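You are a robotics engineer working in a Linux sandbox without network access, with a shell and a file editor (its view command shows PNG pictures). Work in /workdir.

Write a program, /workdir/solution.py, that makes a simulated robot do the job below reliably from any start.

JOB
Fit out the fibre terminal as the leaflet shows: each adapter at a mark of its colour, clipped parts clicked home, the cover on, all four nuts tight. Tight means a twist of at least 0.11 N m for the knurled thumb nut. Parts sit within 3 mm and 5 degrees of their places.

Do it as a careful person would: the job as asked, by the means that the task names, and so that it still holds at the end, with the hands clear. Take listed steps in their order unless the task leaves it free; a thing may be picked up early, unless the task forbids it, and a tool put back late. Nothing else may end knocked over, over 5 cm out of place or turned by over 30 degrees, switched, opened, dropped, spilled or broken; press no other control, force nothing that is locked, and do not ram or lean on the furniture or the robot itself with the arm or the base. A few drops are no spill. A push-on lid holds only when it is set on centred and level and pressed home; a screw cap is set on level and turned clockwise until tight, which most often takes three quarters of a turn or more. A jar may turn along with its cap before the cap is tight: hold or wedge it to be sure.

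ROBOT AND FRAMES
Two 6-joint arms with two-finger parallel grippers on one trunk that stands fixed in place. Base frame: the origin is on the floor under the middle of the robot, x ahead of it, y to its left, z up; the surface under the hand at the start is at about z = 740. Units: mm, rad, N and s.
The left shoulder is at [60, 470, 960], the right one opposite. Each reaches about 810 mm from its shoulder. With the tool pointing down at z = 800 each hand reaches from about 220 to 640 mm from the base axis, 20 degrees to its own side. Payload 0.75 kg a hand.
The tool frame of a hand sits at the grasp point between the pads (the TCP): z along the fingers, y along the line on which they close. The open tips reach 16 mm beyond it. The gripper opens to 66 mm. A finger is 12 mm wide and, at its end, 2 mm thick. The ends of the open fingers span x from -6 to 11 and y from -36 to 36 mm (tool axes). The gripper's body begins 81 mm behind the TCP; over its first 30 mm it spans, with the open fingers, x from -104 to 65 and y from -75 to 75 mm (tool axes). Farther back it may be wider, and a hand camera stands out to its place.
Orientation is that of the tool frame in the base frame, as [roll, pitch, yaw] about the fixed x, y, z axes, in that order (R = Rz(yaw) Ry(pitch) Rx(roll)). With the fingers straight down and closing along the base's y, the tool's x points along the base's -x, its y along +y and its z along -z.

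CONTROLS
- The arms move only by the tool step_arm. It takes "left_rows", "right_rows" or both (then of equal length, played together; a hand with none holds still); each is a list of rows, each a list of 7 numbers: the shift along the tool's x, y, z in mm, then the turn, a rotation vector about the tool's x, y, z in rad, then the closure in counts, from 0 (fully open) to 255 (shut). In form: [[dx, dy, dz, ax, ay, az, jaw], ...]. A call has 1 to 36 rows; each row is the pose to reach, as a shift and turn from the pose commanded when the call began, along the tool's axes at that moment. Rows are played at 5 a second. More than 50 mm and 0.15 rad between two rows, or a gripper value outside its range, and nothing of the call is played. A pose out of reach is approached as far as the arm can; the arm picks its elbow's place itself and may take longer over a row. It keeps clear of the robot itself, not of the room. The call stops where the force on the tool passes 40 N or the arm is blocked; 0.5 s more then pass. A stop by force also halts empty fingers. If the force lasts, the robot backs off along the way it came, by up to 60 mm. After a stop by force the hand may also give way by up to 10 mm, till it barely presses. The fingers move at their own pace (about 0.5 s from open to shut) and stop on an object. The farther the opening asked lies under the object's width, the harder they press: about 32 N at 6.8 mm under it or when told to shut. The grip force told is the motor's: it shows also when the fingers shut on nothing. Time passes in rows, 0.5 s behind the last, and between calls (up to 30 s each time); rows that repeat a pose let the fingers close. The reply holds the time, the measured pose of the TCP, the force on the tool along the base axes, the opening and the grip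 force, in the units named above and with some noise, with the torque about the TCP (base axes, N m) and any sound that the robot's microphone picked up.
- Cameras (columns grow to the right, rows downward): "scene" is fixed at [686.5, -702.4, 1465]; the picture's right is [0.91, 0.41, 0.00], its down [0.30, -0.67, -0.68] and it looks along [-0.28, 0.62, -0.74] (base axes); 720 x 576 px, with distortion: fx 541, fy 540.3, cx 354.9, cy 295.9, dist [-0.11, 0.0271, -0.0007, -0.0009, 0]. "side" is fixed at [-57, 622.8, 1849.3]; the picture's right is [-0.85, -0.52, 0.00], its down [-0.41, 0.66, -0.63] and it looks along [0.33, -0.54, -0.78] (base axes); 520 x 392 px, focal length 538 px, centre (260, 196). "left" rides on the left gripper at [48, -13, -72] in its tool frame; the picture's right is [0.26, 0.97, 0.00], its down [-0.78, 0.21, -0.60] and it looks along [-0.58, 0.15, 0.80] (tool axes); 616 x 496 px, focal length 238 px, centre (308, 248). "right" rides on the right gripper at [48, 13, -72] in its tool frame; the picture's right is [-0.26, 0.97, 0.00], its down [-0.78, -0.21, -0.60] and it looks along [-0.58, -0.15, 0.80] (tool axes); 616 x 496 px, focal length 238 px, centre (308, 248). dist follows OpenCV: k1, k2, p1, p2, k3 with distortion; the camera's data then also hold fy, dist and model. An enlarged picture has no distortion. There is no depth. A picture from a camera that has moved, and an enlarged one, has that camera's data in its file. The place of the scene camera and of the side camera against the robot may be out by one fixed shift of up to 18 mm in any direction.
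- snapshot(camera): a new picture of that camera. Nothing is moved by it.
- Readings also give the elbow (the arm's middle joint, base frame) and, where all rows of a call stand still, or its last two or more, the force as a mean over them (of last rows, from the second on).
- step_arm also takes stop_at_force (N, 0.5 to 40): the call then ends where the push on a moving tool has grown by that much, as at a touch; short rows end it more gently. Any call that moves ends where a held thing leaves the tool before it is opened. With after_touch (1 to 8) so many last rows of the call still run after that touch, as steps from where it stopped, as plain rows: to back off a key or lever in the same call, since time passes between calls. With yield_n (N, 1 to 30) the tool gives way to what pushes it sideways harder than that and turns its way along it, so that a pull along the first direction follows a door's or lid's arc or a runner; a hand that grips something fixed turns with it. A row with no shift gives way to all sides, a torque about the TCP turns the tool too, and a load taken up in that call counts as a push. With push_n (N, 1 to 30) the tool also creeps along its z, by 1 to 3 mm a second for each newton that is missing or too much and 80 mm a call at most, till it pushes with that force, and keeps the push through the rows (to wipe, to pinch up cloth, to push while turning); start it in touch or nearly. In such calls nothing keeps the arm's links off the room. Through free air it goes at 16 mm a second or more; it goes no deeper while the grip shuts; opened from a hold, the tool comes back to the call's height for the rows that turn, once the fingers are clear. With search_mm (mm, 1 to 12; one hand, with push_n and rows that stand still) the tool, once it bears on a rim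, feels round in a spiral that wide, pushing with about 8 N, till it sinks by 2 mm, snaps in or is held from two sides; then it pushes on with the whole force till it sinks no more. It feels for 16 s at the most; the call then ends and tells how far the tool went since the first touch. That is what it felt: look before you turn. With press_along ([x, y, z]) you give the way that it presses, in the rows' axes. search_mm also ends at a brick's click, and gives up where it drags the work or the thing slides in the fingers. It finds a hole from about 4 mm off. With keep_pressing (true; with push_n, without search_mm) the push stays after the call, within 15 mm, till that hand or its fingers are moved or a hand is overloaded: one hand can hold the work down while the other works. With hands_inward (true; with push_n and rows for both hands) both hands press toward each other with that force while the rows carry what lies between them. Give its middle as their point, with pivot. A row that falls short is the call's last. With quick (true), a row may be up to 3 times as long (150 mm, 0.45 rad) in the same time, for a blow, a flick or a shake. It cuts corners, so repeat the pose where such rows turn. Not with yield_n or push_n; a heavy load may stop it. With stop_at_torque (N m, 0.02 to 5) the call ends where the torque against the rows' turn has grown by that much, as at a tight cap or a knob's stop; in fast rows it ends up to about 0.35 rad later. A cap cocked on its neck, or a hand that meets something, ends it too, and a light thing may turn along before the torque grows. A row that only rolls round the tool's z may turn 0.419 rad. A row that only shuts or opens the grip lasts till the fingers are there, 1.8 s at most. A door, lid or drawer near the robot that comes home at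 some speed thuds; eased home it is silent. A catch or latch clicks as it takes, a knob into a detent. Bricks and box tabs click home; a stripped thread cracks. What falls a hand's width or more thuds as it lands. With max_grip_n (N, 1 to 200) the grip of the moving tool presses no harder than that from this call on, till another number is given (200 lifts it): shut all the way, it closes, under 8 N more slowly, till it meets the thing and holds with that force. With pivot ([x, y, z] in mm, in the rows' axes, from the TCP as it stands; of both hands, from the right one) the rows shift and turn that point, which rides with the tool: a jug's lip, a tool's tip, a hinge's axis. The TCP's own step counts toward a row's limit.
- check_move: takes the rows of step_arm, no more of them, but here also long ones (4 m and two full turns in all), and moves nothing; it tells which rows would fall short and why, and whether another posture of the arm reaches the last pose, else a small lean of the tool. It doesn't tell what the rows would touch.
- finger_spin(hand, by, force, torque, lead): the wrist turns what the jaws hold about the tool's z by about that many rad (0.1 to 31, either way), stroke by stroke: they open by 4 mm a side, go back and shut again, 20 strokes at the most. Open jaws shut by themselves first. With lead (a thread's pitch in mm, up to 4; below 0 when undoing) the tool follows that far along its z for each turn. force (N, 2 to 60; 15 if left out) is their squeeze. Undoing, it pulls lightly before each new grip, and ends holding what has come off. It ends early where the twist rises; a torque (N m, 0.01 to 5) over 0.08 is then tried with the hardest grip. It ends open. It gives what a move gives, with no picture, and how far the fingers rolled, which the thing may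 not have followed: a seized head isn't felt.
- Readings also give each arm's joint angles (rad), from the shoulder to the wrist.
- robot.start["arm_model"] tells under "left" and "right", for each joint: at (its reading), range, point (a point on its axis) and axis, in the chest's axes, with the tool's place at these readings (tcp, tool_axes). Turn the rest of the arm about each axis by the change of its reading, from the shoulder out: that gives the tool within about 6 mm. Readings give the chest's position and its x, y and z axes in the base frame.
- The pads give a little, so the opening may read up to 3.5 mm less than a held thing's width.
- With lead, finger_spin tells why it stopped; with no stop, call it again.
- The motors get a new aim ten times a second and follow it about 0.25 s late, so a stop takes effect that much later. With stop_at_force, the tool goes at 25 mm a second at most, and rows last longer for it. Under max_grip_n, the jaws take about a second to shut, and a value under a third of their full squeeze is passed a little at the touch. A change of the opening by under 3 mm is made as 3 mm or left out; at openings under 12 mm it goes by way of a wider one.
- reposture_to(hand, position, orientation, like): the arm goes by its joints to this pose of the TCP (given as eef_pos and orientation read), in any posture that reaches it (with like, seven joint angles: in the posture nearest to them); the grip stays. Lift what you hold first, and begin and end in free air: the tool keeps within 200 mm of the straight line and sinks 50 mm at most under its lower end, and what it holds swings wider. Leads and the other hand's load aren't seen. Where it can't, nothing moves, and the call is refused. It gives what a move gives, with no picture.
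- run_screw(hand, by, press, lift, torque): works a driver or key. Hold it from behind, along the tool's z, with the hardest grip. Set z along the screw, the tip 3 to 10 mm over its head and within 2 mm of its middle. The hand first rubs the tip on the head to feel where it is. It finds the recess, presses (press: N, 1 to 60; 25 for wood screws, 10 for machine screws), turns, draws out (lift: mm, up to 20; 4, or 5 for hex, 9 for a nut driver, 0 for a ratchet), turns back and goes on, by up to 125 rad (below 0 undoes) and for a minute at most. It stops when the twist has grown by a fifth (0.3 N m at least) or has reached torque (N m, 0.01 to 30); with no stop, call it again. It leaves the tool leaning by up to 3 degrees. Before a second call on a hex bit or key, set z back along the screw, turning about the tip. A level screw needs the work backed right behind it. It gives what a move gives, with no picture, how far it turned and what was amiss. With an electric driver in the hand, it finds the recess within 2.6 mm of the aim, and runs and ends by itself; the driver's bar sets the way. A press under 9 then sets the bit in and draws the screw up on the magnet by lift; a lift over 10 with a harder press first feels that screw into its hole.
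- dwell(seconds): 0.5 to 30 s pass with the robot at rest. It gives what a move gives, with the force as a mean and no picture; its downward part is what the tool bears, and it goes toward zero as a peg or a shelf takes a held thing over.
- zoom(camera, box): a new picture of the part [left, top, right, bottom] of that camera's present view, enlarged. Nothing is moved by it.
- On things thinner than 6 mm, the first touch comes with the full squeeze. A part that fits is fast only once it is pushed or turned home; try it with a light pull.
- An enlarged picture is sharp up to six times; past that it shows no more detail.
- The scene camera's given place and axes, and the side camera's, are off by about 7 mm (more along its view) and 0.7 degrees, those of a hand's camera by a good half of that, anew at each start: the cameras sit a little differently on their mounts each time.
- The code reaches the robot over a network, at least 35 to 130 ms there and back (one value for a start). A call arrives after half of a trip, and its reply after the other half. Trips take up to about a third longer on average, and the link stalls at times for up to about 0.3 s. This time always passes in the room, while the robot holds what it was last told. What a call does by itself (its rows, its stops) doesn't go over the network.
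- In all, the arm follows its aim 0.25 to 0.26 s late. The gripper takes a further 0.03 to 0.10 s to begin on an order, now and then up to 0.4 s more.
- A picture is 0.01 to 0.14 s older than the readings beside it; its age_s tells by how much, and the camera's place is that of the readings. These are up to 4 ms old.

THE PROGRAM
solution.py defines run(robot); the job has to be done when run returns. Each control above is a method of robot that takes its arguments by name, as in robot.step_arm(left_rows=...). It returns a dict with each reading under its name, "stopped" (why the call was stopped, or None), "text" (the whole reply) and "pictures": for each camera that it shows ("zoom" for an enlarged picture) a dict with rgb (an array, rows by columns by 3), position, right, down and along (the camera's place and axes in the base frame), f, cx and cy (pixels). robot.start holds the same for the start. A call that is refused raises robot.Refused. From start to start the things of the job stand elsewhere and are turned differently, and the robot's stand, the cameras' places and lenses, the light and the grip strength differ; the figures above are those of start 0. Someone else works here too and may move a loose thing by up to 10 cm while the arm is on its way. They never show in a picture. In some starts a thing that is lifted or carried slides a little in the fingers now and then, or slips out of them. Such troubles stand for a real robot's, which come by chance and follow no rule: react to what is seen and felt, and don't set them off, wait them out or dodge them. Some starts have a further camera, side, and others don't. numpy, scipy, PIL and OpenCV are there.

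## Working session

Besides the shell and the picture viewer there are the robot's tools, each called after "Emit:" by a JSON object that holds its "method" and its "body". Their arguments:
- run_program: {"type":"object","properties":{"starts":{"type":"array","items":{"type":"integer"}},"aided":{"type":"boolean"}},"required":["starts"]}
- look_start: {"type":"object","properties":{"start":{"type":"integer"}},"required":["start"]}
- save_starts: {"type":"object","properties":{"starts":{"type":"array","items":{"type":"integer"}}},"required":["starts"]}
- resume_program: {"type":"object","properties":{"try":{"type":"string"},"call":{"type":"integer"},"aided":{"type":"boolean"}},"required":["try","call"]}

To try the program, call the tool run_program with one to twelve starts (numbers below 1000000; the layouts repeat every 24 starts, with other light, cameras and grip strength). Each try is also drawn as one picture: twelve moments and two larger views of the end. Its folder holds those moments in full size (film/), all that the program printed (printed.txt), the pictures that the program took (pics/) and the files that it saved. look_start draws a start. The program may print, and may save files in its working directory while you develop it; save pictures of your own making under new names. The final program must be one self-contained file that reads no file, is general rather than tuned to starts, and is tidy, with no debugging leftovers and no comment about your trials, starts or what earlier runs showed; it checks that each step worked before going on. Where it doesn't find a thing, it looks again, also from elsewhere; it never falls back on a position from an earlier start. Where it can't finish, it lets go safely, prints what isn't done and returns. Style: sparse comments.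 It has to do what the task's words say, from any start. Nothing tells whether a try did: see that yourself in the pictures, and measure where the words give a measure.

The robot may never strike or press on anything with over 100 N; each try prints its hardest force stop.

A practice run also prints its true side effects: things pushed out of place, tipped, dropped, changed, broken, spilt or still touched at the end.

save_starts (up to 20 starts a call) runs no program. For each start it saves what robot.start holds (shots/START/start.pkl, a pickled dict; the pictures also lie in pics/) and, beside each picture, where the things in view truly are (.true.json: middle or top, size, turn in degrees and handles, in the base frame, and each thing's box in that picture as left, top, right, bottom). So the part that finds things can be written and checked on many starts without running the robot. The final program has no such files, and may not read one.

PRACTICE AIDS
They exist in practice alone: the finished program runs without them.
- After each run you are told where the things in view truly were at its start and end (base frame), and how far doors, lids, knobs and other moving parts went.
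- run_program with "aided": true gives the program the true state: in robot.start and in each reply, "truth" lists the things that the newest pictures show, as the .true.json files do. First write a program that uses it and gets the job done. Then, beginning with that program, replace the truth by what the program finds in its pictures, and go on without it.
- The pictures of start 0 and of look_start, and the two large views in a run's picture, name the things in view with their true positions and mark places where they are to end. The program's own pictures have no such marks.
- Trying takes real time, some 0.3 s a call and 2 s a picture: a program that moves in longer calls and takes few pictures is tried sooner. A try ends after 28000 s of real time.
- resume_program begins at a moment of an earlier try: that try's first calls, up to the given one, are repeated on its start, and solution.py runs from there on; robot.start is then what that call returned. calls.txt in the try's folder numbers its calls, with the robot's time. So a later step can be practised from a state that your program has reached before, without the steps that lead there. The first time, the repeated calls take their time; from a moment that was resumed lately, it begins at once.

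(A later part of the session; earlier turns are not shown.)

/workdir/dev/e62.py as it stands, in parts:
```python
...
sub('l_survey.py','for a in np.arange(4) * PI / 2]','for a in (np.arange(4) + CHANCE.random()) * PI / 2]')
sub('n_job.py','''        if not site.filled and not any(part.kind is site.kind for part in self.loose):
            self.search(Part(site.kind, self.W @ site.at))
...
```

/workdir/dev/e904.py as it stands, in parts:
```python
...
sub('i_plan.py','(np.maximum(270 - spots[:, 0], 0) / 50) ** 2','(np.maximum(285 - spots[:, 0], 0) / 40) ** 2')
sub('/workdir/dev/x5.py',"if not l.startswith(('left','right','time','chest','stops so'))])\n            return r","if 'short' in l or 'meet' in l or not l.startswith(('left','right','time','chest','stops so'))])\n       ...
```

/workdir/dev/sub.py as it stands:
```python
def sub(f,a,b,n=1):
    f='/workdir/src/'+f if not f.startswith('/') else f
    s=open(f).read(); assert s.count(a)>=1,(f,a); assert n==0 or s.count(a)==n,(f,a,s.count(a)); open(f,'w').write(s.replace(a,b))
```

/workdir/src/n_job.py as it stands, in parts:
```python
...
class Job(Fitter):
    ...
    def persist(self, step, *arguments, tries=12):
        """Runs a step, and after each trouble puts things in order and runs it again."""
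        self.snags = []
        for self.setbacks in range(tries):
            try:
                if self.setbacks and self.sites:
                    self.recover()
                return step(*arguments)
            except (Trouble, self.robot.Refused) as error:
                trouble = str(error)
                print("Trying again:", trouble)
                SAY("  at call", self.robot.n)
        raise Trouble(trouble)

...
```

```bash
cd /workdir; sed -n '1861,1895p;1981,2218p' solution.py; cat dev/build.py
```

```text
            if view is not None:
                fit = fit_lying(view, kind, part.T, rests_of(kind, fallen), self.around(part.middle))
                support, part = (support + 2 * fit.support) / 3, Part(kind, levelled(kind, fit.world))
            results.append((support, part))
        return results

    def tumbled_fits(self, view, last, under_last, relief):
        """Fits of a part that may lie on other things: at stray patches of its colour, or under where it last was."""
        kind, half = last.kind, last.kind.shape.size.min() / 2
        cramped = lambda P: (look_up(self.usable, P) > 0) & (look_up(relief.room, P) < kind.radius)
        if kind is cover:
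            yield fit_leaning_cover(view, cramped)
            return
        levels = TABLE + half + np.arange(60.0, -1, -1)[:, None]
        lines = [view.ground(uv, levels) for uv in strays(view, kind, cramped)]
        lines += [apply(last.T, kind.shape.centre) * [1, 1, 0] + Z * levels] if under_last else []
        for line in lines:
            middle = line[np.r_[line[:-1, 2] < look_up(relief.fine, line[:-1]) + half - 3, True].argmax()]
            close = close_up(self.hand, middle, 1.3 * kind.radius + 12)
            fit = close and fit_tumbled(close, kind, middle, last.T[:3, :3], self.around(middle))
            yield fit

    def perching(self, view, last, under_last):
        """Those of the tumbled fits that rest on something and have the part's colour, each with its support."""
        kind, relief, found = last.kind, self.relief(), []
        for fit in filter(None, self.tumbled_fits(view, last, under_last, relief)):
            part = Part(kind, fit.world)
            part.perched = not (lies_flat(kind, part.T) and self.outside_shell(part))
            part.T = part.T if part.perched else levelled(kind, part.T)
            hull = apply(part.T, kind.hull)
            over = hull[:, 2] - look_up(relief.fine, hull)
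            colour = filled(view, kind, part.T, view.masks[kind.shape.material[0]][-1])
            if (over.min() < 9 and np.mean(over < -10) < 0.35
                    and all(norm(part.middle - other.middle) > kind.shape.size.min() / 2 for other in self.parts()[1:])):
                found.append((fit.support * min(colour / 0.65, 1) - 0.06, part))
# ---------------------------------------------------------------- seating parts

LOOKS_IN_HAND = {cover: SHADED_COVER, splitter: NEAR_SPLITTER}
STILL_HELD = spread((1, 0.7, 0.3), (0.5, 0.7, 1.0)), (((0.7, 0.5, 0.2), 0.5, 0.001, 0.6),)
SLID = spread((4, 0.7, 4), (0.7, 9, 1.2)), (((2.5, 0.5, 2.5), (0.5, 6, 0.7), 0.001, 1.5), (0.6, (0.3, 2, 0.4), 0.003, 0.6))


class Seater(Surveyor):
    """Brings held parts into their sites."""

    def sight_shell(self, arm):
        """Fits the shell from where the hand is, as that arm sees it."""
        view, (things, others) = snapshot(arm), self.fitted_out()
        others += [] if self.held is None else [(self.held.kind.shape, inv(self.W) @ view.tool @ self.grasp)]
        edges = lambda T: Edges(view, things, T, others, floor=HERE)
        start, fits = inv(view.camera) @ self.W, []
        for stages in ([(1.5, 0.6, 0.005, 1.2)], [((9, 9, 1), (0.2, 0.2, 4), 0.003, 2.2), (2, 0.8, 0.005, 1.2)]):
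            T = hunt(edges, start, SHELL.centre, stages, 500 if len(stages) == 1 else 3000)
            fits.append(refine([edges(T)], T, start, spread((20, 20, 2), (0.5, 0.5, 8)), (2, 1, 0.6)))
            if fits[-1].support > 0.74 * self.veiled():
                break
        fit = max(fits, key=lambda fit: fit.support)
        if fit.support < 0.62 * self.veiled():
            raise Lost(self.shell)
        self.shell.T = view.camera @ fit.T

    def sight_held(self, arm):
        """Fits the part in the fingers, first where it was and then as if it had slid between the pads."""
        kind = self.held.kind
        view = close_up(arm, apply(arm.tool @ self.grasp, kind.shape.centre), kind.radius + 6)
        T, shape = view.tool @ self.grasp, LOOKS_IN_HAND.get(kind, kind.shape)
        near, far = (fit_thing(view, shape, T, self.around(T[:3, 3]), info, stages, axes=view.tool[:3, :3])
                     for info, stages in (STILL_HELD, SLID))
        fit = far if far.support > near.support + (0.12 if kind is splitter else 0.07) else near
        self.grasp = inv(view.tool) @ fit.world
        if fit.support < (0.5 if kind is splitter else 0.6) or (fit.world[2, 2] < np.cos(rad(12)) and view.tool[2, 2] < -0.99):
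            raise Trouble("the " + kind.name + " has shifted in the fingers")

    def home_tool(self, site, like):
        """The tool pose, turned much like the given one, at which the held part sits in its site."""
        R = (inv(self.W @ site.at) @ like @ self.grasp)[:3, :3]
        yaw = heading(R[:, 0]) if site.kind.round else round(heading(R[:, 0]) / PI) * PI
        return self.W @ site.at @ turned(Z, yaw) @ inv(self.grasp)

    def shows_seated(self, arm, site):
        self.sight_shell(arm)
        T = self.W @ site.at
        view = close_up(arm, apply(T, site.kind.shape.centre), site.kind.radius + 6)
        if view is None:
            return False
        others = [(shape, at) for shape, at in self.around(T[:3, 3]) if norm(at - T) > 0.1]
        loose = 2 if site.kind is nut and not site.tight else 0
        fit = fit_thing(view, site.kind.shape, shifted(T, Z * loose), others, spread((0.7, 0.7, 1 + loose), 0.7),
                        (((0.5, 0.5, 0.5 + loose), 0.5, 0.003, 0.7),))
        off = gap(T, fit.world)[:3] - Z * 1.4 * (site.kind is nut)  # a black nut looks taller than it is
        if loose and fit.support > 0.65 and off[2] > 2.5 and site.turn > TURNS:
            site.turn = 0.0  # it has not taken the thread
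        return fit.support > 0.65 and norm(off) < 3 + 2.5 * loose

    def confirm(self, site):
        """Looks for the site's part in its place, from where the hand is and then from other sides."""
        if not self.setbacks and self.shows_seated(self.hand, site):
            return
        point = apply(self.W @ site.at, site.kind.shape.centre)
        for yaw in CHANCE.uniform(0, PI) + np.arange(3) * 2 * PI / 3:
            found = self.outlook(self.arms, point, 150 + site.kind.radius / 2, yaws=yaw + np.array([-0.5, 0, 0.5]))
            if found is not None:
                self.travel(*found, jaw=OPEN)
                if self.shows_seated(found[0], site):
                    return
        site.filled = False
        self.loose.append(Part(site.kind, self.W @ site.at))
        raise Lost(self.loose[-1])

    def push(self, arm, aim, force, aside=np.zeros(3)):
        """The command that bears down with that force from a little under the tool's present height."""
        sunk = shifted(aim, aside + Z * (arm.tool[2, 3] - 2.5 - aim[2, 3]))
        way = np.clip((arm.chain.ik(shifted(aim, 2 * aside - Z * 6)) - arm.chain.ik(aim)) / 0.002, -1, 1)
        return arm.command(arm.chain.ik(sunk), way) + arm.lead(-Z * force)

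    def wriggle(self, arm, aim):
        """Eases a part that has caught high up and bears down on it again from other sides; returns whether it sinks."""
        caught = arm.tool[2, 3]
        aim = shifted(aim, Z * (caught - aim[2, 3]))
        tip = pose(apply(aim, Z * TIP))
        for lean, k, sign in product((0, 1), (0, 1), (1, -1)):
            axis = sign * self.W[:3, k]
            moved = tip @ turned(axis, rad(3)) @ inv(tip) @ aim if lean else shifted(aim, 1.5 * axis)
            arm.glide([arm.chain.ik(shifted(moved, Z * 2.5))] * 2, rest=False)
            for _ in range(2):
                arm.play([self.push(arm, moved, 3)] * 2)
            if arm.tool[2, 3] < caught - 1.5:
                return True
        return False

    def press(self, arm, site, home, aim):
        """Pushes down ever harder, rocking where the part sticks, until it snaps or rests."""
        snaps, height = arm.snaps, lambda: arm.tool[2, 3] - home[2, 3]
        most, caught = (24, max(0.68 * site.entry, 5)) if site.kind.clicks else (8, 5)
        for force in np.arange(4, most + 1, 4):
            for _ in range(5):
                before = height()
                arm.play([self.push(arm, aim, force)] * 2)
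                if arm.snaps > snaps:
                    return
                if height() > before - 0.8:
                    break
            if force in (4, 12) and height() > (2.0 if force == 4 else 0.5):
                ways = [0 * X] + [3.5 * sign * self.W[:3, k] for k in (0, 1) for sign in (1, -1)]
                arm.play([self.push(arm, aim, force, way) for way in ways[::-1] for _ in range(3)])
            if arm.snaps > snaps or (height() > caught and not self.wriggle(arm, aim)):
                return

    def enter(self, arm, site):
        """Lowers the held part until it is in its guides; returns the tool's home pose and the aim for it."""
        kind, bias = site.kind, np.zeros(3)
        bite = 1.0 if kind is nut else 1.5 if kind in (splitter, holder) else 2.5
        options = site_tools(site, self.W)
        inward = options[:, :3, 0] @ (self.W[:3, 3] - apply(self.W, site.at[:3, 3]))  # puts the camera over the shell
        home = self.home_tool(site, options[(strain(arm, options) - inward / 400).argmin()])
        self.travel(arm, shifted(home, Z * (site.entry + 10)))
        for attempt in range(8):
            self.check_hold(arm)
            W = self.W
            self.sight_shell(arm)
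            if attempt and ((self.W - W) @ site.at)[2, 3] > 2.5:  # the part has stuck in its guides and lifts the shell
                self.shell.T = W
                arm.glide([arm.chain.ik(shifted(aim, Z * (site.entry + h))) for h in (7, 4, 1, -1, -3)], rest=False)
                return home, aim
            self.sight_held(arm)
            home = self.home_tool(site, home)
            guided = apply(self.grasp, kind.guided)
            aim = arm.settle_over(shifted(home, Z * (site.entry + 3)), guided, 0.6, 5)
            aim = shifted(aim, bias - Z * (site.entry + 3))
            arm.glide([arm.chain.ik(shifted(aim, Z * (site.entry + h))) for h in (1, -1, -bite - 0.5, -bite - 2)], rest=False)
            if arm.tool[2, 3] - home[2, 3] > site.entry - bite:
                arm.play([self.push(arm, aim, 2)] * 2)
            miss = (apply(arm.tool, guided) - apply(home, guided)) * [1, 1, 0]
            depth, aside = home[2, 3] + site.entry - arm.tool[2, 3], norm(miss, axis=1).max()
            if depth > bite or aside < (1.1 if kind is nut and depth > 0 else 0.7):
                return home, aim
            bias = np.clip(bias - 0.4 * miss.mean(0), -1.5, 1.5)
            arm.slide(shifted(home, Z * (site.entry + 10)), 6)
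        raise Trouble("the " + kind.name + " does not go in")


# ---------------------------------------------------------------- nuts

THREAD, TURNS, STROKE, TWIST = 4.8, 12 * PI, 2.8, 0.2
NUT_JAW, ROLL = 32.0, np.eye(6)[5]


class Fitter(Seater):
    def round_nut(self, arm, at, roll, pad):
        """The upright tool pose with a nut that far along the pads and the wrist rolled so."""
        R = leaning(0)
        for _ in range(3):
            T = pose(at - R @ (pad, 0, TIP + 7), R)
            R = R @ rot(Z * wrap(roll - arm.chain.ik(T)[5]))
        return T

    def sight_nut(self, arm, at):
        view = close_up(arm, at + Z * 7, 20)
        stages = (((3, 3, 0.5), 0.1, 0.001, 1.4), ((0.8, 0.8, 0.3), 0.1, 0.001, 0.6))
        fit = view and fit_thing(view, NUT, pose(at), [(SHELL, self.W)], spread((6, 6, 0.5), 0.5), stages)
        if not fit or fit.support < 0.65:
            raise Trouble("the nut is not on its stud")
        return np.r_[fit.world[:2, 3], at[2]]

    def regrip(self, arm, at, roll, pad):
        """Rolls the open fingers back and shuts them on the nut that stands about there."""
        arm.play([np.r_[arm.aim[:5], roll - arm.offset[5]]], jaw=NUT_JAW)
        at = self.sight_nut(arm, at)
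        tool = self.round_nut(arm, at, roll, pad)
        if (np.abs(gap(tool, arm.tool)[:3]) > (1.2, 2, 2)).any():
            arm.settle_over(tool, [Z * TIP], 1.1, 3)
        arm.stay(3, jaw=0)
        if abs(arm.opening - 17) > 2.5:
            arm.stay(2, jaw=NUT_JAW)
            raise Trouble("the fingers missed the nut")
        return at

    def bearing_down(self, arm, force):
        """What to add to the command so that the hand holds the shell still while it turns a nut."""
        return self.push(arm, arm.tool, force) - arm.command(arm.q)

    def spin(self, arm, site, by):
        """One stroke on a nut that should still run freely; returns whether it was felt to bind."""
        start, rest, aim = arm.q[5], arm.aim, arm.aim + self.bearing_down(arm, 3)
        whole = arm.play([aim + ROLL * a for a in np.linspace(0, by, int(by / 0.3) + 2)], stop_at_torque=0.25)
        binds, turn = not whole or arm.twist > np.median(arm.drags) + TWIST, arm.q[5] - start
        arm.drags += [] if binds else [arm.twist]
        site.turn += turn
        arm.play([rest + ROLL * turn])
        arm.stay(2, jaw=NUT_JAW)
        return binds

    def wind(self, arm, site, at):
        """Turns the nut bit by bit until it holds or the pads ride up its knurl; returns the twist that it took."""
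        start, rest, tool = arm.q[5], arm.aim, arm.tool
        aim, twists, openings = rest + self.bearing_down(arm, 7), [0.0], [arm.opening]
        for turn in np.arange(0.2, 2.7, 0.2):
            pivoted = arm.chain.ik(pose(at) @ turned(Z, -turn) @ pose(-at) @ tool) - arm.chain.ik(tool)
            free = arm.play([aim + pivoted])
            twists.append(arm.twist - np.median(arm.drags))
            openings.append(arm.opening)
            held = np.convolve(twists, (0.5, 0.5), "valid").max()
            slipping = held > TWIST and (twists[-1] < held - 0.05 or arm.opening > min(openings) + 0.6)
            if not free or slipping or held > 1.5 * TWIST or arm.opening < 14.5:
                break
        site.turn += arm.q[5] - start
        arm.play([rest + pivoted])
        arm.stay(2, jaw=NUT_JAW)
        return held

    def tighten(self, site):
        """Screws down the nut that sits on its stud, until it holds the twist."""
        arm, at, snug = self.hand, apply(self.W, site.at[:3, 3]), False
        if norm(apply(arm.tool, Z * (TIP + 7)) - at) > 20:
            arm = fitters(self.arms, site, self.W, (1.3, np.inf))[0]
            self.travel(arm, self.round_nut(arm, at + Z * 22, -STROKE, 0), jaw=NUT_JAW)
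        seat, winds = at[2], 0
        try:
            while not site.tight and winds < 6:
                at[2], free = seat + max(THREAD * (1 - site.turn / TURNS), 0), TURNS - 0.4 - site.turn
                if free > 0.5 and not snug:
                    at = self.regrip(arm, at, -STROKE, 0.8)
                    snug = self.spin(arm, site, min(free, 2 * STROKE))
                else:
                    at = self.regrip(arm, at, -1.3 + CHANCE.uniform(-1, 1) * (self.setbacks > 0), PAD_X)
                    site.tight, snug, winds = self.wind(arm, site, at) > TWIST - 0.01 * winds, False, winds + 1
                self.shell.T = shifted(self.W, (at - apply(self.W, site.at[:3, 3])) * [1, 1, 0])
        finally:
            arm.slide(shifted(arm.tool, Z * 30), 10, jaw=NUT_JAW)
        if not site.tight:
            raise Trouble("the nut does not come tight")


import glob,ast,sys,re
src=''.join(open(f).read() for f in sorted(glob.glob('/workdir/src/*.py')))
tree=ast.parse(src); kill=set()
for n in ast.walk(tree):
    if isinstance(n,ast.Expr) and isinstance(n.value,ast.Call) and getattr(n.value.func,'id','') in('SAY','LOG','DEV','MARK_STEP'):
        kill|=set(range(n.lineno,n.end_lineno+1))
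lines=[l for i,l in enumerate(src.split('\n'),1) if i not in kill and not l.endswith('#DEV')]
out='\n'.join(lines)
ast.parse(out)
open(sys.argv[1] if len(sys.argv)>1 else '/workdir/solution.py','w').write(out)
print(len(lines),'lines; longest',max(map(len,lines)))
t=ast.parse(out)
names=[n.id for n in ast.walk(t) if isinstance(n,ast.Name) and isinstance(n.ctx,ast.Load)]+[n.attr for n in ast.walk(t) if isinstance(n,ast.Attribute) and isinstance(n.ctx,ast.Load)]
for n in ast.walk(t):
    if isinstance(n,(ast.FunctionDef,ast.ClassDef)) and n.name not in names and not n.name.startswith('__'): print('unused',n.name)
    if isinstance(n,ast.Attribute) and isinstance(n.ctx,ast.Store) and n.attr not in names: print('unused attr',n.attr,n.lineno)
for n in t.body:
    if isinstance(n,ast.Assign):
        for m in ast.walk(n):
            if isinstance(m,ast.Name) and isinstance(m.ctx,ast.Store) and m.id not in names: print('unused const',m.id)
for f in ast.walk(t):
    if isinstance(f,ast.FunctionDef):
        loads={n.id for n in ast.walk(f) if isinstance(n,ast.Name) and isinstance(n.ctx,ast.Load)}
        for n in ast.walk(f):
            if isinstance(n,ast.Name) and isinstance(n.ctx,ast.Store) and n.id not in loads and n.id!='_': print('unused local',f.name,n.id)
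        for a in f.args.args:
            if a.arg not in loads and a.arg!='self': print('unused arg',f.name,a.arg)
import builtins
defined={n.id for n in ast.walk(t) if isinstance(n,ast.Name) and isinstance(n.ctx,ast.Store)}|{n.name for n in ast.walk(t) if isinstance(n,(ast.FunctionDef,ast.ClassDef))}|{n.arg for n in ast.walk(t) if isinstance(n,ast.arg)}|{(a.asname or a.name) for n in ast.walk(t) if isinstance(n,(ast.Import,ast.ImportFrom)) for a in n.names}|{n.name for n in ast.walk(t) if isinstance(n,ast.ExceptHandler)}|set(dir(builtins))
for n in ast.walk(t):
    if isinstance(n,ast.Name) and n.id not in defined: print('UNDEFINED',n.id,n.lineno)
```

```bash
cd /workdir/dev; grep -n "fit = Fit(T, float" -A3 ../src/d_fit.py; grep -n "fit = close and" -A4 ../src/l_survey.py
```

```text
149:    fit = Fit(T, float(np.minimum(met / 0.5, 1) @ weight / weight.sum()), len(weight), H)
150-    fit.met, fit.miss, fit.edges = met, miss[rows, best], edges  #DEV
151-    return fit
152-
188:            fit = close and fit_tumbled(close, kind, middle, last.T[:3, :3], self.around(middle))
189-            LOG(close, fit, "perched " + kind.name)
190-            yield fit
191-
192-    def perching(self, view, last, under_last):
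```

```bash
cd /workdir/dev; python3 - <<'E'
from sub import sub
sub('n_job.py','except (Trouble, self.robot.Refused) as error:','except (Trouble, ValueError, IndexError, self.robot.Refused) as error:')
sub('build.py'.join(['/workdir/dev/','']),"out='\\n'.join(lines)\n","""out='\\n'.join(lines)
out=re.sub(r'( +)fit = (.*)\\n\\1(return|yield) fit\\n',r'\\1\\3 \\2\\n',out)
""")
E
cd /workdir; cp solution.py /tmp/before.py; python3 dev/build.py; diff /tmp/before.py solution.py; cp -r src bak/src_ctx16b; cp solution.py bak/solution_16b.py
```

```text
2462 lines; longest 131
unused run
409,410c409
<     fit = Fit(T, float(np.minimum(met / 0.5, 1) @ weight / weight.sum()), len(weight), H)
<     return fit
---
>     return Fit(T, float(np.minimum(met / 0.5, 1) @ weight / weight.sum()), len(weight), H)
1880,1881c1879
<             fit = close and fit_tumbled(close, kind, middle, last.T[:3, :3], self.around(middle))
<             yield fit
---
>             yield close and fit_tumbled(close, kind, middle, last.T[:3, :3], self.around(middle))
2430c2428
<             except (Trouble, self.robot.Refused) as error:
---
>             except (Trouble, ValueError, IndexError, self.robot.Refused) as error:
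```

Emit:
{"method": "run_program", "body": {"starts": [20,21,22,23,105,106,107,108,109,110]}}

```text
start 20: the program ran to its end; ended at 2483 s after 1362 calls; force stops 0; side effects: none; picture: runs/052_start20/film.png
truly, at the start (base frame, mm): terminal shell middle [430.0, -72.0, 764.0], turned 89.0 degrees; cable clamp middle [647.0, 193.0, 744.0], turned -59.0 degrees; splice deck middle [449.0, 170.0, 745.0], turned -115.0 degrees; clear terminal cover middle [546.0, -323.0, 757.0], turned -173.0 degrees; blue adapter middle [312.0, 74.0, 745.0], turned 166.0 degrees; blue adapter middle [318.0, -126.0, 745.0], turned -87.0 degrees; green adapter middle [303.0, 1.0, 745.0], turned -89.0 degrees; green adapter middle [369.0, -272.0, 745.0], turned -108.0 degrees; blue adapter middle [323.0, -175.0, 745.0], turned 95.0 degrees; green adapter middle [316.0, -79.0, 745.0], turned 61.0 degrees; cable grommet middle [275.0, -359.0, 746.0], turned 171.0 degrees; cable grommet middle [269.0, -112.0, 746.0], turned 145.0 degrees; fibre spool middle [386.0, 282.0, 748.0], turned -99.0 degrees; fibre spool middle [605.0, 84.0, 748.0], turned 59.0 degrees; splitter module middle [551.0, 212.0, 746.0], turned 51.0 degrees; knurled thumb nut middle [579.0, -9.0, 747.0], turned 141.0 degrees
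truly, at the end (base frame, mm): terminal shell middle [399.0, -135.0, 764.0], turned 126.0 degrees; cable clamp middle [401.0, -203.0, 756.0], turned 127.0 degrees; splice deck middle [357.0, -111.0, 761.0], turned -54.0 degrees; clear terminal cover middle [398.0, -135.0, 779.0], turned -54.0 degrees; blue adapter middle [424.0, -63.0, 757.0], turned 125.0 degrees; blue adapter middle [492.0, -157.0, 757.0], turned 126.0 degrees; green adapter middle [407.0, -39.0, 757.0], turned -54.0 degrees; green adapter middle [442.0, -86.0, 757.0], turned -54.0 degrees; blue adapter middle [475.0, -133.0, 757.0], turned -54.0 degrees; green adapter middle [458.0, -110.0, 757.0], turned -54.0 degrees; cable grommet middle [370.0, -208.0, 754.0], turned 127.0 degrees; cable grommet middle [387.0, -232.0, 754.0], turned 125.0 degrees; fibre spool middle [422.0, -150.0, 753.0], turned 83.0 degrees; fibre spool middle [448.0, -186.0, 753.0], turned -83.0 degrees; splitter module middle [395.0, -81.0, 752.0], turned 126.0 degrees; knurled thumb nut middle [464.0, -225.0, 788.0], turned -2.0 degrees
Trying again: the holder is not where it should be
The terminal is fitted out.

start 21: the program ran to its end; ended at 2280 s after 1219 calls; force stops 0; side effects: none; picture: runs/052_start21/film.png
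truly, at the start (base frame, mm): terminal shell middle [473.0, -89.0, 764.0], turned -95.0 degrees; cable clamp middle [404.0, 247.0, 744.0], turned 19.0 degrees; splice deck middle [521.0, 209.0, 745.0], turned 39.0 degrees; clear terminal cover middle [544.0, -349.0, 757.0], turned 1.0 degrees; blue adapter middle [337.0, 20.0, 745.0], turned -66.0 degrees; blue adapter middle [339.0, -111.0, 745.0], turned -127.0 degrees; green adapter middle [363.0, -43.0, 745.0], turned -70.0 degrees; green adapter middle [294.0, -261.0, 745.0], turned -174.0 degrees; blue adapter middle [355.0, -218.0, 745.0], turned -73.0 degrees; green adapter middle [282.0, -51.0, 745.0], turned -134.0 degrees; cable grommet middle [379.0, -344.0, 746.0], turned 31.0 degrees; cable grommet middle [306.0, -351.0, 746.0], turned -160.0 degrees; fibre spool middle [396.0, 87.0, 748.0], turned 73.0 degrees; fibre spool middle [509.0, 88.0, 748.0], turned -2.0 degrees; splitter module middle [583.0, 77.0, 746.0], turned -100.0 degrees; knurled thumb nut middle [585.0, -24.0, 747.0], turned -122.0 degrees
truly, at the end (base frame, mm): terminal shell middle [403.0, -217.0, 764.0], turned -166.0 degrees; cable clamp middle [467.0, -240.0, 756.0], turned 14.0 degrees; splice deck middle [365.0, -246.0, 761.0], turned 14.0 degrees; clear terminal cover middle [404.0, -217.0, 779.0], turned 14.0 degrees; blue adapter middle [346.0, -165.0, 757.0], turned 13.0 degrees; blue adapter middle [459.0, -138.0, 757.0], turned -166.0 degrees; green adapter middle [374.0, -158.0, 757.0], turned -166.0 degrees; green adapter middle [402.0, -152.0, 757.0], turned -166.0 degrees; blue adapter middle [430.0, -145.0, 757.0], turned -166.0 degrees; green adapter middle [318.0, -172.0, 757.0], turned 14.0 degrees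; cable grommet middle [489.0, -264.0, 754.0], turned 13.0 degrees; cable grommet middle [460.0, -271.0, 754.0], turned -167.0 degrees; fibre spool middle [469.0, -190.0, 753.0], turned -29.0 degrees; fibre spool middle [426.0, -201.0, 753.0], turned -96.0 degrees; splitter module middle [352.0, -199.0, 752.0], turned -166.0 degrees; knurled thumb nut middle [295.0, -243.0, 788.0], turned -158.0 degrees
Trying again: the splitter does not click, so it is upside down
Trying again: the deck is not where it should be
The terminal is fitted out.

start 22: the program ran to its end; ended at 2044 s after 1148 calls; force stops 0; side effects: none; picture: runs/052_start22/film.png
truly, at the start (base frame, mm): terminal shell middle [456.0, -183.0, 764.0], turned -92.0 degrees; cable clamp middle [330.0, 35.0, 744.0], turned 116.0 degrees; splice deck middle [485.0, 72.0, 745.0], turned -140.0 degrees; clear terminal cover middle [482.0, -391.0, 757.0], turned 0.0 degrees; blue adapter middle [355.0, -25.0, 745.0], turned -91.0 degrees; blue adapter middle [318.0, -204.0, 745.0], turned -83.0 degrees; green adapter middle [420.0, -13.0, 745.0], turned -60.0 degrees; green adapter middle [319.0, -383.0, 745.0], turned 18.0 degrees; blue adapter middle [323.0, -288.0, 745.0], turned -18.0 degrees; green adapter middle [317.0, -146.0, 745.0], turned 99.0 degrees; cable grommet middle [283.0, 22.0, 746.0], turned 83.0 degrees; cable grommet middle [509.0, -507.0, 746.0], turned -3.0 degrees; fibre spool middle [372.0, 114.0, 748.0], turned 14.0 degrees; fibre spool middle [602.0, 28.0, 748.0], turned -76.0 degrees; splitter module middle [637.0, -66.0, 746.0], turned 96.0 degrees; knurled thumb nut middle [624.0, -137.0, 747.0], turned -75.0 degrees
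truly, at the end (base frame, mm): terminal shell middle [419.0, -203.0, 764.0], turned -76.0 degrees; cable clamp middle [441.0, -138.0, 756.0], turned -76.0 degrees; splice deck middle [449.0, -240.0, 761.0], turned 104.0 degrees; clear terminal cover middle [420.0, -203.0, 779.0], turned 104.0 degrees; blue adapter middle [369.0, -261.0, 757.0], turned 105.0 degrees; blue adapter middle [340.0, -149.0, 757.0], turned -75.0 degrees; green adapter middle [354.0, -205.0, 757.0], turned 104.0 degrees; green adapter middle [361.0, -233.0, 757.0], turned -76.0 degrees; blue adapter middle [347.0, -177.0, 757.0], turned 104.0 degrees; green adapter middle [376.0, -289.0, 757.0], turned -76.0 degrees; cable grommet middle [466.0, -117.0, 754.0], turned 103.0 degrees; cable grommet middle [473.0, -146.0, 754.0], turned -76.0 degrees; fibre spool middle [403.0, -180.0, 753.0], turned 50.0 degrees; fibre spool middle [392.0, -138.0, 753.0], turned -15.0 degrees; splitter module middle [403.0, -255.0, 752.0], turned -76.0 degrees; knurled thumb nut middle [447.0, -311.0, 788.0], turned -49.0 degrees
The terminal is fitted out.

start 23: the program ran to its end; ended at 2270 s after 1172 calls; force stops 0; side effects: none; picture: runs/052_start23/film.png
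truly, at the start (base frame, mm): terminal shell middle [410.0, -20.0, 764.0], turned -90.0 degrees; cable clamp middle [300.0, -10.0, 744.0], turned -82.0 degrees; splice deck middle [461.0, 167.0, 745.0], turned -76.0 degrees; clear terminal cover middle [392.0, -265.0, 757.0], turned 3.0 degrees; blue adapter middle [253.0, 120.0, 745.0], turned 148.0 degrees; blue adapter middle [307.0, -76.0, 745.0], turned -5.0 degrees; green adapter middle [251.0, -46.0, 745.0], turned -77.0 degrees; green adapter middle [270.0, -157.0, 745.0], turned 32.0 degrees; blue adapter middle [241.0, -98.0, 745.0], turned -114.0 degrees; green adapter middle [217.0, 32.0, 745.0], turned -98.0 degrees; cable grommet middle [540.0, -64.0, 746.0], turned 19.0 degrees; cable grommet middle [390.0, -373.0, 746.0], turned -172.0 degrees; fibre spool middle [267.0, 267.0, 748.0], turned 14.0 degrees; fibre spool middle [359.0, 299.0, 748.0], turned -145.0 degrees; splitter module middle [508.0, 321.0, 746.0], turned -96.0 degrees; knurled thumb nut middle [514.0, -24.0, 747.0], turned -121.0 degrees
truly, at the end (base frame, mm): terminal shell middle [393.0, 9.0, 764.0], turned -75.0 degrees; cable clamp middle [414.0, 74.0, 756.0], turned -75.0 degrees; splice deck middle [424.0, -28.0, 761.0], turned 105.0 degrees; clear terminal cover middle [394.0, 10.0, 779.0], turned -75.0 degrees; blue adapter middle [321.0, 34.0, 757.0], turned 106.0 degrees; blue adapter middle [313.0, 62.0, 757.0], turned 106.0 degrees; green adapter middle [336.0, -22.0, 757.0], turned -75.0 degrees; green adapter middle [328.0, 6.0, 757.0], turned 105.0 degrees; blue adapter middle [343.0, -50.0, 757.0], turned 106.0 degrees; green adapter middle [351.0, -78.0, 757.0], turned -75.0 degrees; cable grommet middle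 [438.0, 96.0, 754.0], turned -74.0 degrees; cable grommet middle [446.0, 67.0, 754.0], turned 105.0 degrees; fibre spool middle [365.0, 74.0, 753.0], turned 163.0 degrees; fibre spool middle [377.0, 31.0, 753.0], turned 170.0 degrees; splitter module middle [377.0, -43.0, 752.0], turned 105.0 degrees; knurled thumb nut middle [422.0, 49.0, 767.0], turned -13.0 degrees
Trying again: the splitter does not click, so it is upside down
The terminal is fitted out.

start 105: the program ran to its end; ended at 2071 s after 1092 calls; force stops 0; side effects: none; picture: runs/052_start105/film.png
truly, at the start (base frame, mm): terminal shell middle [445.0, -156.0, 764.0], turned -97.0 degrees; cable clamp middle [573.0, 10.0, 744.0], turned -111.0 degrees; splice deck middle [391.0, 125.0, 745.0], turned 59.0 degrees; clear terminal cover middle [501.0, -425.0, 757.0], turned -1.0 degrees; blue adapter middle [288.0, -45.0, 745.0], turned -85.0 degrees; blue adapter middle [314.0, -199.0, 745.0], turned -118.0 degrees; green adapter middle [265.0, -176.0, 745.0], turned 78.0 degrees; green adapter middle [408.0, -319.0, 745.0], turned -154.0 degrees; blue adapter middle [339.0, -323.0, 745.0], turned -16.0 degrees; green adapter middle [314.0, -254.0, 745.0], turned -167.0 degrees; cable grommet middle [637.0, -287.0, 746.0], turned -174.0 degrees; cable grommet middle [284.0, -304.0, 746.0], turned 161.0 degrees; fibre spool middle [316.0, 25.0, 748.0], turned 166.0 degrees; fibre spool middle [293.0, 138.0, 748.0], turned 13.0 degrees; splitter module middle [489.0, 36.0, 747.0], turned -125.0 degrees; knurled thumb nut middle [567.0, -168.0, 747.0], turned -112.0 degrees
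truly, at the end (base frame, mm): terminal shell middle [411.0, -184.0, 764.0], turned -80.0 degrees; cable clamp middle [438.0, -121.0, 756.0], turned 100.0 degrees; splice deck middle [439.0, -224.0, 761.0], turned -80.0 degrees; clear terminal cover middle [412.0, -183.0, 779.0], turned 100.0 degrees; blue adapter middle [357.0, -238.0, 757.0], turned 100.0 degrees; blue adapter middle [336.0, -124.0, 757.0], turned -80.0 degrees; green adapter middle [362.0, -267.0, 757.0], turned -80.0 degrees; green adapter middle [352.0, -210.0, 757.0], turned 100.0 degrees; blue adapter middle [342.0, -153.0, 757.0], turned -80.0 degrees; green adapter middle [346.0, -181.0, 757.0], turned -80.0 degrees; cable grommet middle [469.0, -131.0, 754.0], turned -81.0 degrees; cable grommet middle [464.0, -102.0, 754.0], turned -81.0 degrees; fibre spool middle [389.0, -117.0, 753.0], turned -65.0 degrees; fibre spool middle [397.0, -160.0, 753.0], turned 27.0 degrees; splitter module middle [391.0, -235.0, 752.0], turned 100.0 degrees; knurled thumb nut middle [434.0, -96.0, 767.0], turned -6.0 degrees
Trying again: the fingers did not get round the nut
Trying again: the nut slipped out of the fingers
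The terminal is fitted out.

start 106: the program ran to its end; ended at 2038 s after 1139 calls; force stops 0; side effects: none; picture: runs/052_start106/film.png
truly, at the start (base frame, mm): terminal shell middle [410.0, -120.0, 764.0], turned -90.0 degrees; cable clamp middle [279.0, 157.0, 744.0], turned 139.0 degrees; splice deck middle [476.0, 242.0, 745.0], turned 144.0 degrees; clear terminal cover middle [375.0, -361.0, 757.0], turned -8.0 degrees; blue adapter middle [282.0, 33.0, 745.0], turned 39.0 degrees; blue adapter middle [235.0, -104.0, 745.0], turned -11.0 degrees; green adapter middle [255.0, 97.0, 745.0], turned 102.0 degrees; green adapter middle [261.0, -218.0, 745.0], turned -171.0 degrees; blue adapter middle [287.0, -153.0, 745.0], turned 63.0 degrees; green adapter middle [309.0, -17.0, 745.0], turned 175.0 degrees; cable grommet middle [300.0, -473.0, 746.0], turned 26.0 degrees; cable grommet middle [558.0, -298.0, 746.0], turned -7.0 degrees; fibre spool middle [561.0, 93.0, 748.0], turned -35.0 degrees; fibre spool middle [326.0, 233.0, 748.0], turned 95.0 degrees; splitter module middle [396.0, 137.0, 746.0], turned -3.0 degrees; knurled thumb nut middle [529.0, -26.0, 747.0], turned 49.0 degrees
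truly, at the end (base frame, mm): terminal shell middle [384.0, -165.0, 764.0], turned -88.0 degrees; cable clamp middle [420.0, -107.0, 756.0], turned 91.0 degrees; splice deck middle [405.0, -209.0, 761.0], turned -88.0 degrees; clear terminal cover middle [384.0, -165.0, 779.0], turned 92.0 degrees; blue adapter middle [319.0, -124.0, 757.0], turned 92.0 degrees; blue adapter middle [322.0, -211.0, 757.0], turned -88.0 degrees; green adapter middle [323.0, -240.0, 757.0], turned -88.0 degrees; green adapter middle [320.0, -153.0, 757.0], turned -88.0 degrees; blue adapter middle [318.0, -95.0, 757.0], turned 91.0 degrees; green adapter middle [321.0, -182.0, 757.0], turned -88.0 degrees; cable grommet middle [449.0, -121.0, 754.0], turned 90.0 degrees; cable grommet middle [448.0, -91.0, 754.0], turned 90.0 degrees; fibre spool middle [372.0, -95.0, 753.0], turned -162.0 degrees; fibre spool middle [373.0, -139.0, 753.0], turned 164.0 degrees; splitter module middle [356.0, -212.0, 752.0], turned -88.0 degrees; knurled thumb nut middle [380.0, -54.0, 788.0], turned 30.0 degrees
Trying again: the spool is not where it should be
Trying again: the fingers did not get round the deck
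The terminal is fitted out.

start 107: the program ran to its end; ended at 2191 s after 1186 calls; force stops 0; side effects: none; picture: runs/052_start107/film.png
truly, at the start (base frame, mm): terminal shell middle [410.0, -120.0, 764.0], turned -90.0 degrees; cable clamp middle [422.0, 243.0, 744.0], turned -120.0 degrees; splice deck middle [610.0, 172.0, 745.0], turned -57.0 degrees; clear terminal cover middle [466.0, -374.0, 757.0], turned 153.0 degrees; blue adapter middle [339.0, 102.0, 745.0], turned 120.0 degrees; blue adapter middle [286.0, -113.0, 745.0], turned 164.0 degrees; green adapter middle [258.0, 93.0, 745.0], turned -150.0 degrees; green adapter middle [283.0, -268.0, 745.0], turned 50.0 degrees; blue adapter middle [249.0, -223.0, 745.0], turned -95.0 degrees; green adapter middle [230.0, 18.0, 745.0], turned 147.0 degrees; cable grommet middle [260.0, -383.0, 746.0], turned -169.0 degrees; cable grommet middle [300.0, -391.0, 746.0], turned -83.0 degrees; fibre spool middle [485.0, 199.0, 748.0], turned 89.0 degrees; fibre spool middle [424.0, 162.0, 748.0], turned -96.0 degrees; splitter module middle [285.0, -31.0, 746.0], turned 52.0 degrees; knurled thumb nut middle [365.0, 54.0, 747.0], turned -32.0 degrees
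truly, at the end (base frame, mm): terminal shell middle [374.0, -142.0, 764.0], turned -98.0 degrees; cable clamp middle [420.0, -92.0, 756.0], turned 80.0 degrees; splice deck middle [388.0, -188.0, 761.0], turned 81.0 degrees; clear terminal cover middle [374.0, -142.0, 779.0], turned -99.0 degrees; blue adapter middle [305.0, -176.0, 757.0], turned -99.0 degrees; blue adapter middle [322.0, -61.0, 757.0], turned -98.0 degrees; green adapter middle [301.0, -205.0, 757.0], turned 82.0 degrees; green adapter middle [314.0, -118.0, 757.0], turned 82.0 degrees; blue adapter middle [318.0, -90.0, 757.0], turned -99.0 degrees; green adapter middle [309.0, -147.0, 757.0], turned -98.0 degrees; cable grommet middle [450.0, -81.0, 754.0], turned -99.0 degrees; cable grommet middle [446.0, -110.0, 754.0], turned -100.0 degrees; fibre spool middle [368.0, -115.0, 753.0], turned -145.0 degrees; fibre spool middle [375.0, -71.0, 753.0], turned -178.0 degrees; splitter module middle [339.0, -183.0, 752.0], turned -98.0 degrees; knurled thumb nut middle [391.0, -32.0, 788.0], turned -130.0 degrees
The terminal is fitted out.

start 108: the program ran to its end; ended at 2177 s after 1216 calls; force stops 0; side effects: none; picture: runs/052_start108/film.png
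truly, at the start (base frame, mm): terminal shell middle [456.0, -166.0, 764.0], turned -91.0 degrees; cable clamp middle [393.0, 12.0, 744.0], turned 97.0 degrees; splice deck middle [464.0, 124.0, 745.0], turned 121.0 degrees; clear terminal cover middle [545.0, -408.0, 757.0], turned -2.0 degrees; blue adapter middle [289.0, -88.0, 745.0], turned -72.0 degrees; blue adapter middle [273.0, -194.0, 745.0], turned -93.0 degrees; green adapter middle [348.0, -105.0, 745.0], turned 72.0 degrees; green adapter middle [385.0, -332.0, 745.0], turned 37.0 degrees; blue adapter middle [304.0, -248.0, 745.0], turned 139.0 degrees; green adapter middle [289.0, -141.0, 745.0], turned 9.0 degrees; cable grommet middle [583.0, -295.0, 746.0], turned 135.0 degrees; cable grommet middle [379.0, -428.0, 746.0], turned -147.0 degrees; fibre spool middle [373.0, 176.0, 748.0], turned 153.0 degrees; fibre spool middle [303.0, 119.0, 748.0], turned -174.0 degrees; splitter module middle [482.0, 4.0, 746.0], turned -67.0 degrees; knurled thumb nut middle [632.0, -146.0, 747.0], turned -92.0 degrees
truly, at the end (base frame, mm): terminal shell middle [417.0, -211.0, 764.0], turned -99.0 degrees; cable clamp middle [463.0, -160.0, 756.0], turned -99.0 degrees; splice deck middle [429.0, -258.0, 761.0], turned -99.0 degrees; clear terminal cover middle [416.0, -212.0, 779.0], turned 81.0 degrees; blue adapter middle [347.0, -244.0, 757.0], turned 81.0 degrees; blue adapter middle [360.0, -158.0, 757.0], turned -99.0 degrees; green adapter middle [356.0, -187.0, 757.0], turned 81.0 degrees; green adapter middle [352.0, -216.0, 757.0], turned 81.0 degrees; blue adapter middle [365.0, -130.0, 757.0], turned -99.0 degrees; green adapter middle [343.0, -273.0, 757.0], turned -99.0 degrees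; cable grommet middle [493.0, -150.0, 754.0], turned -101.0 degrees; cable grommet middle [489.0, -180.0, 754.0], turned 80.0 degrees; fibre spool middle [411.0, -184.0, 753.0], turned 133.0 degrees; fibre spool middle [417.0, -140.0, 753.0], turned 163.0 degrees; splitter module middle [381.0, -252.0, 752.0], turned 81.0 degrees; knurled thumb nut middle [434.0, -101.0, 788.0], turned -147.0 degrees
Trying again: the splitter does not click, so it is upside down
Trying again: the fingers did not get round the nut
The terminal is fitted out.

start 109: the program ran to its end; ended at 2148 s after 1159 calls; force stops 1, the hardest at 40 N; side effects: none; picture: runs/052_start109/film.png
truly, at the start (base frame, mm): terminal shell middle [410.0, -20.0, 764.0], turned -90.0 degrees; cable clamp middle [570.0, 225.0, 744.0], turned -5.0 degrees; splice deck middle [417.0, 167.0, 745.0], turned -89.0 degrees; clear terminal cover middle [456.0, -275.0, 757.0], turned -4.0 degrees; blue adapter middle [348.0, 184.0, 745.0], turned -70.0 degrees; blue adapter middle [281.0, -85.0, 745.0], turned -30.0 degrees; green adapter middle [305.0, 117.0, 745.0], turned -60.0 degrees; green adapter middle [251.0, -247.0, 745.0], turned -79.0 degrees; blue adapter middle [241.0, -152.0, 745.0], turned -78.0 degrees; green adapter middle [252.0, -2.0, 745.0], turned -78.0 degrees; cable grommet middle [230.0, -59.0, 746.0], turned -44.0 degrees; cable grommet middle [369.0, -169.0, 746.0], turned 143.0 degrees; fibre spool middle [380.0, 275.0, 748.0], turned -95.0 degrees; fibre spool middle [362.0, 349.0, 748.0], turned 14.0 degrees; splitter module middle [251.0, 276.0, 746.0], turned 21.0 degrees; knurled thumb nut middle [595.0, 30.0, 747.0], turned 34.0 degrees
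truly, at the end (base frame, mm): terminal shell middle [372.0, -7.0, 764.0], turned -77.0 degrees; cable clamp middle [397.0, 57.0, 756.0], turned 102.0 degrees; splice deck middle [402.0, -45.0, 761.0], turned -77.0 degrees; clear terminal cover middle [373.0, -6.0, 779.0], turned 103.0 degrees; blue adapter middle [301.0, 21.0, 757.0], turned -77.0 degrees; blue adapter middle [294.0, 49.0, 757.0], turned 103.0 degrees; green adapter middle [308.0, -7.0, 757.0], turned -77.0 degrees; green adapter middle [327.0, -92.0, 757.0], turned 104.0 degrees; blue adapter middle [320.0, -64.0, 757.0], turned 104.0 degrees; green adapter middle [314.0, -35.0, 757.0], turned -76.0 degrees; cable grommet middle [427.0, 49.0, 754.0], turned -75.0 degrees; cable grommet middle [421.0, 78.0, 754.0], turned -75.0 degrees; fibre spool middle [347.0, 59.0, 753.0], turned 38.0 degrees; fibre spool middle [357.0, 16.0, 753.0], turned -48.0 degrees; splitter module middle [355.0, -58.0, 752.0], turned -77.0 degrees; knurled thumb nut middle [347.0, 101.0, 788.0], turned 47.0 degrees
The terminal is fitted out.

start 110: the program ran to its end; ended at 2473 s after 1326 calls; force stops 0; side effects: none; picture: runs/052_start110/film.png
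truly, at the start (base frame, mm): terminal shell middle [376.0, -145.0, 764.0], turned -87.0 degrees; cable clamp middle [419.0, 194.0, 744.0], turned -145.0 degrees; splice deck middle [419.0, 64.0, 745.0], turned 44.0 degrees; clear terminal cover middle [441.0, -375.0, 757.0], turned 1.0 degrees; blue adapter middle [327.0, 69.0, 745.0], turned 121.0 degrees; blue adapter middle [270.0, -152.0, 745.0], turned -95.0 degrees; green adapter middle [321.0, 15.0, 745.0], turned -46.0 degrees; green adapter middle [237.0, -313.0, 745.0], turned 19.0 degrees; blue adapter middle [261.0, -239.0, 745.0], turned 60.0 degrees; green adapter middle [244.0, -86.0, 745.0], turned 103.0 degrees; cable grommet middle [538.0, -259.0, 746.0], turned -141.0 degrees; cable grommet middle [242.0, -439.0, 746.0], turned -104.0 degrees; fibre spool middle [497.0, 227.0, 748.0], turned 115.0 degrees; fibre spool middle [340.0, 207.0, 748.0], turned 0.0 degrees; splitter module middle [513.0, 80.0, 746.0], turned -63.0 degrees; knurled thumb nut middle [484.0, -65.0, 747.0], turned 78.0 degrees
truly, at the end (base frame, mm): terminal shell middle [364.0, -163.0, 764.0], turned -86.0 degrees; cable clamp middle [398.0, -104.0, 756.0], turned -86.0 degrees; splice deck middle [387.0, -205.0, 761.0], turned -85.0 degrees; clear terminal cover middle [365.0, -163.0, 779.0], turned 94.0 degrees; blue adapter middle [304.0, -211.0, 757.0], turned -86.0 degrees; blue adapter middle [296.0, -95.0, 757.0], turned -86.0 degrees; green adapter middle [300.0, -153.0, 757.0], turned -86.0 degrees; green adapter middle [307.0, -240.0, 757.0], turned -85.0 degrees; blue adapter middle [298.0, -124.0, 757.0], turned 94.0 degrees; green adapter middle [302.0, -182.0, 757.0], turned -86.0 degrees; cable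 grommet middle [425.0, -86.0, 754.0], turned -87.0 degrees; cable grommet middle [427.0, -116.0, 754.0], turned -86.0 degrees; fibre spool middle [353.0, -138.0, 753.0], turned 170.0 degrees; fibre spool middle [349.0, -94.0, 753.0], turned 96.0 degrees; splitter module middle [339.0, -211.0, 752.0], turned 95.0 degrees; knurled thumb nut middle [400.0, -129.0, 767.0], turned -146.0 degrees
Trying again: the splitter does not click, so it is upside down
Trying again: the nut is not on its stud
Trying again: the nut is not where it should be
The terminal is fitted out.
```

```bash
cd /workdir; ls runs/052_start20; ls runs/052_start20/film; ls runs/052_start20/pics | tail -8; ls runs/052_start20/pics | wc -l; cat dev/mont.py; ls dev | tr '\n' ' '; tail -5 runs/052_start20/calls.txt | cut -c1-200
```

```text
calls.txt
film
film.png
pics
printed.txt
solution.py
00_0s.png
01_58s.png
02_134s.png
03_226s.png
04_358s.png
05_556s.png
06_849s.png
07_1051s.png
08_1297s.png
09_1594s.png
10_2065s.png
11_2483s.png
986_right.json
986_right.png
987_zoom.json
987_zoom.png
996_right.json
996_right.png
997_zoom.json
997_zoom.png
450
import sys,cv2,numpy as np
def mont(ims,out,cols=3,w=616,labels=None):
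    t=[]
    for k,im in enumerate(ims):
        h=int(w*496/616); s=min(w/im.shape[1],h/im.shape[0])
        a=cv2.resize(im,None,fx=s,fy=s,interpolation=cv2.INTER_AREA); c=np.zeros((h,w,3),np.uint8); c[:a.shape[0],:a.shape[1]]=a[:h,:w]
        if labels: cv2.putText(c,str(labels[k]),(4,16),0,0.5,(0,255,255),1,cv2.LINE_AA)
        t.append(c)
    while len(t)%cols: t.append(t[0]*0)
    cv2.imwrite(out,np.vstack([np.hstack(t[i:i+cols]) for i in range(0,len(t),cols)]))
if __name__=='__main__':
    f=sys.argv[4:]
    mont([cv2.imread(x) for x in f],sys.argv[1],int(sys.argv[2]),int(sys.argv[3]),[x.split('/')[-1] for x in f])
__pycache__ ba.py ba_shell.py ba_shell2.py build.py cad_shell.py cal10.pkl cal10b.pkl calib0.py dbg e60.py e61.py e62.py e901.py e902.py e903.py e904.py jid.py jid2.py kin0.py lib.py ls.py maps.py mont.py plat.py shell_ba.pkl shell_ba2.pkl show.sh st.py sub.py t1.py t10.py t11.py t12.py t13.py t14.py t15.py t16.py t17.py t18.py t19.py t2.py t20.py t21.py t22.py t23.py t24.py t25.py t26.py t27.py t28.py t3.py t30.py t31.py t32.py t33.py t34.py t35.py t36.py t4.py t40.py t41.py t42.py t43.py t44.py t45.py t46.py t47.py t48.py t49.py t5.py t50.py t51.py t52.py t53.py t54.py t55.py t56.py t57.py t58.py t59.py t6.py t60.py t61.py t62.py t63.py t64.py t65.py t66.py t67.py t68.py t69.py t7.py t70.py t71.py t72.py t73.py t74.py t75.py t76.py t77.py t78.py t8.py t80.py t81.py t82.py t83.py t84.py t9.py tr.sh truth.py x10.py x11.py x12.py x2.py x3.py x4.py x5.py x6.py x7.py x8.py x9.py x_base.py 1358 2475.3 s step_arm
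1359 2477.1 s step_arm
1360 2477.2 s snapshot
1361 2477.4 s zoom
1362 2482.7 s step_arm
```

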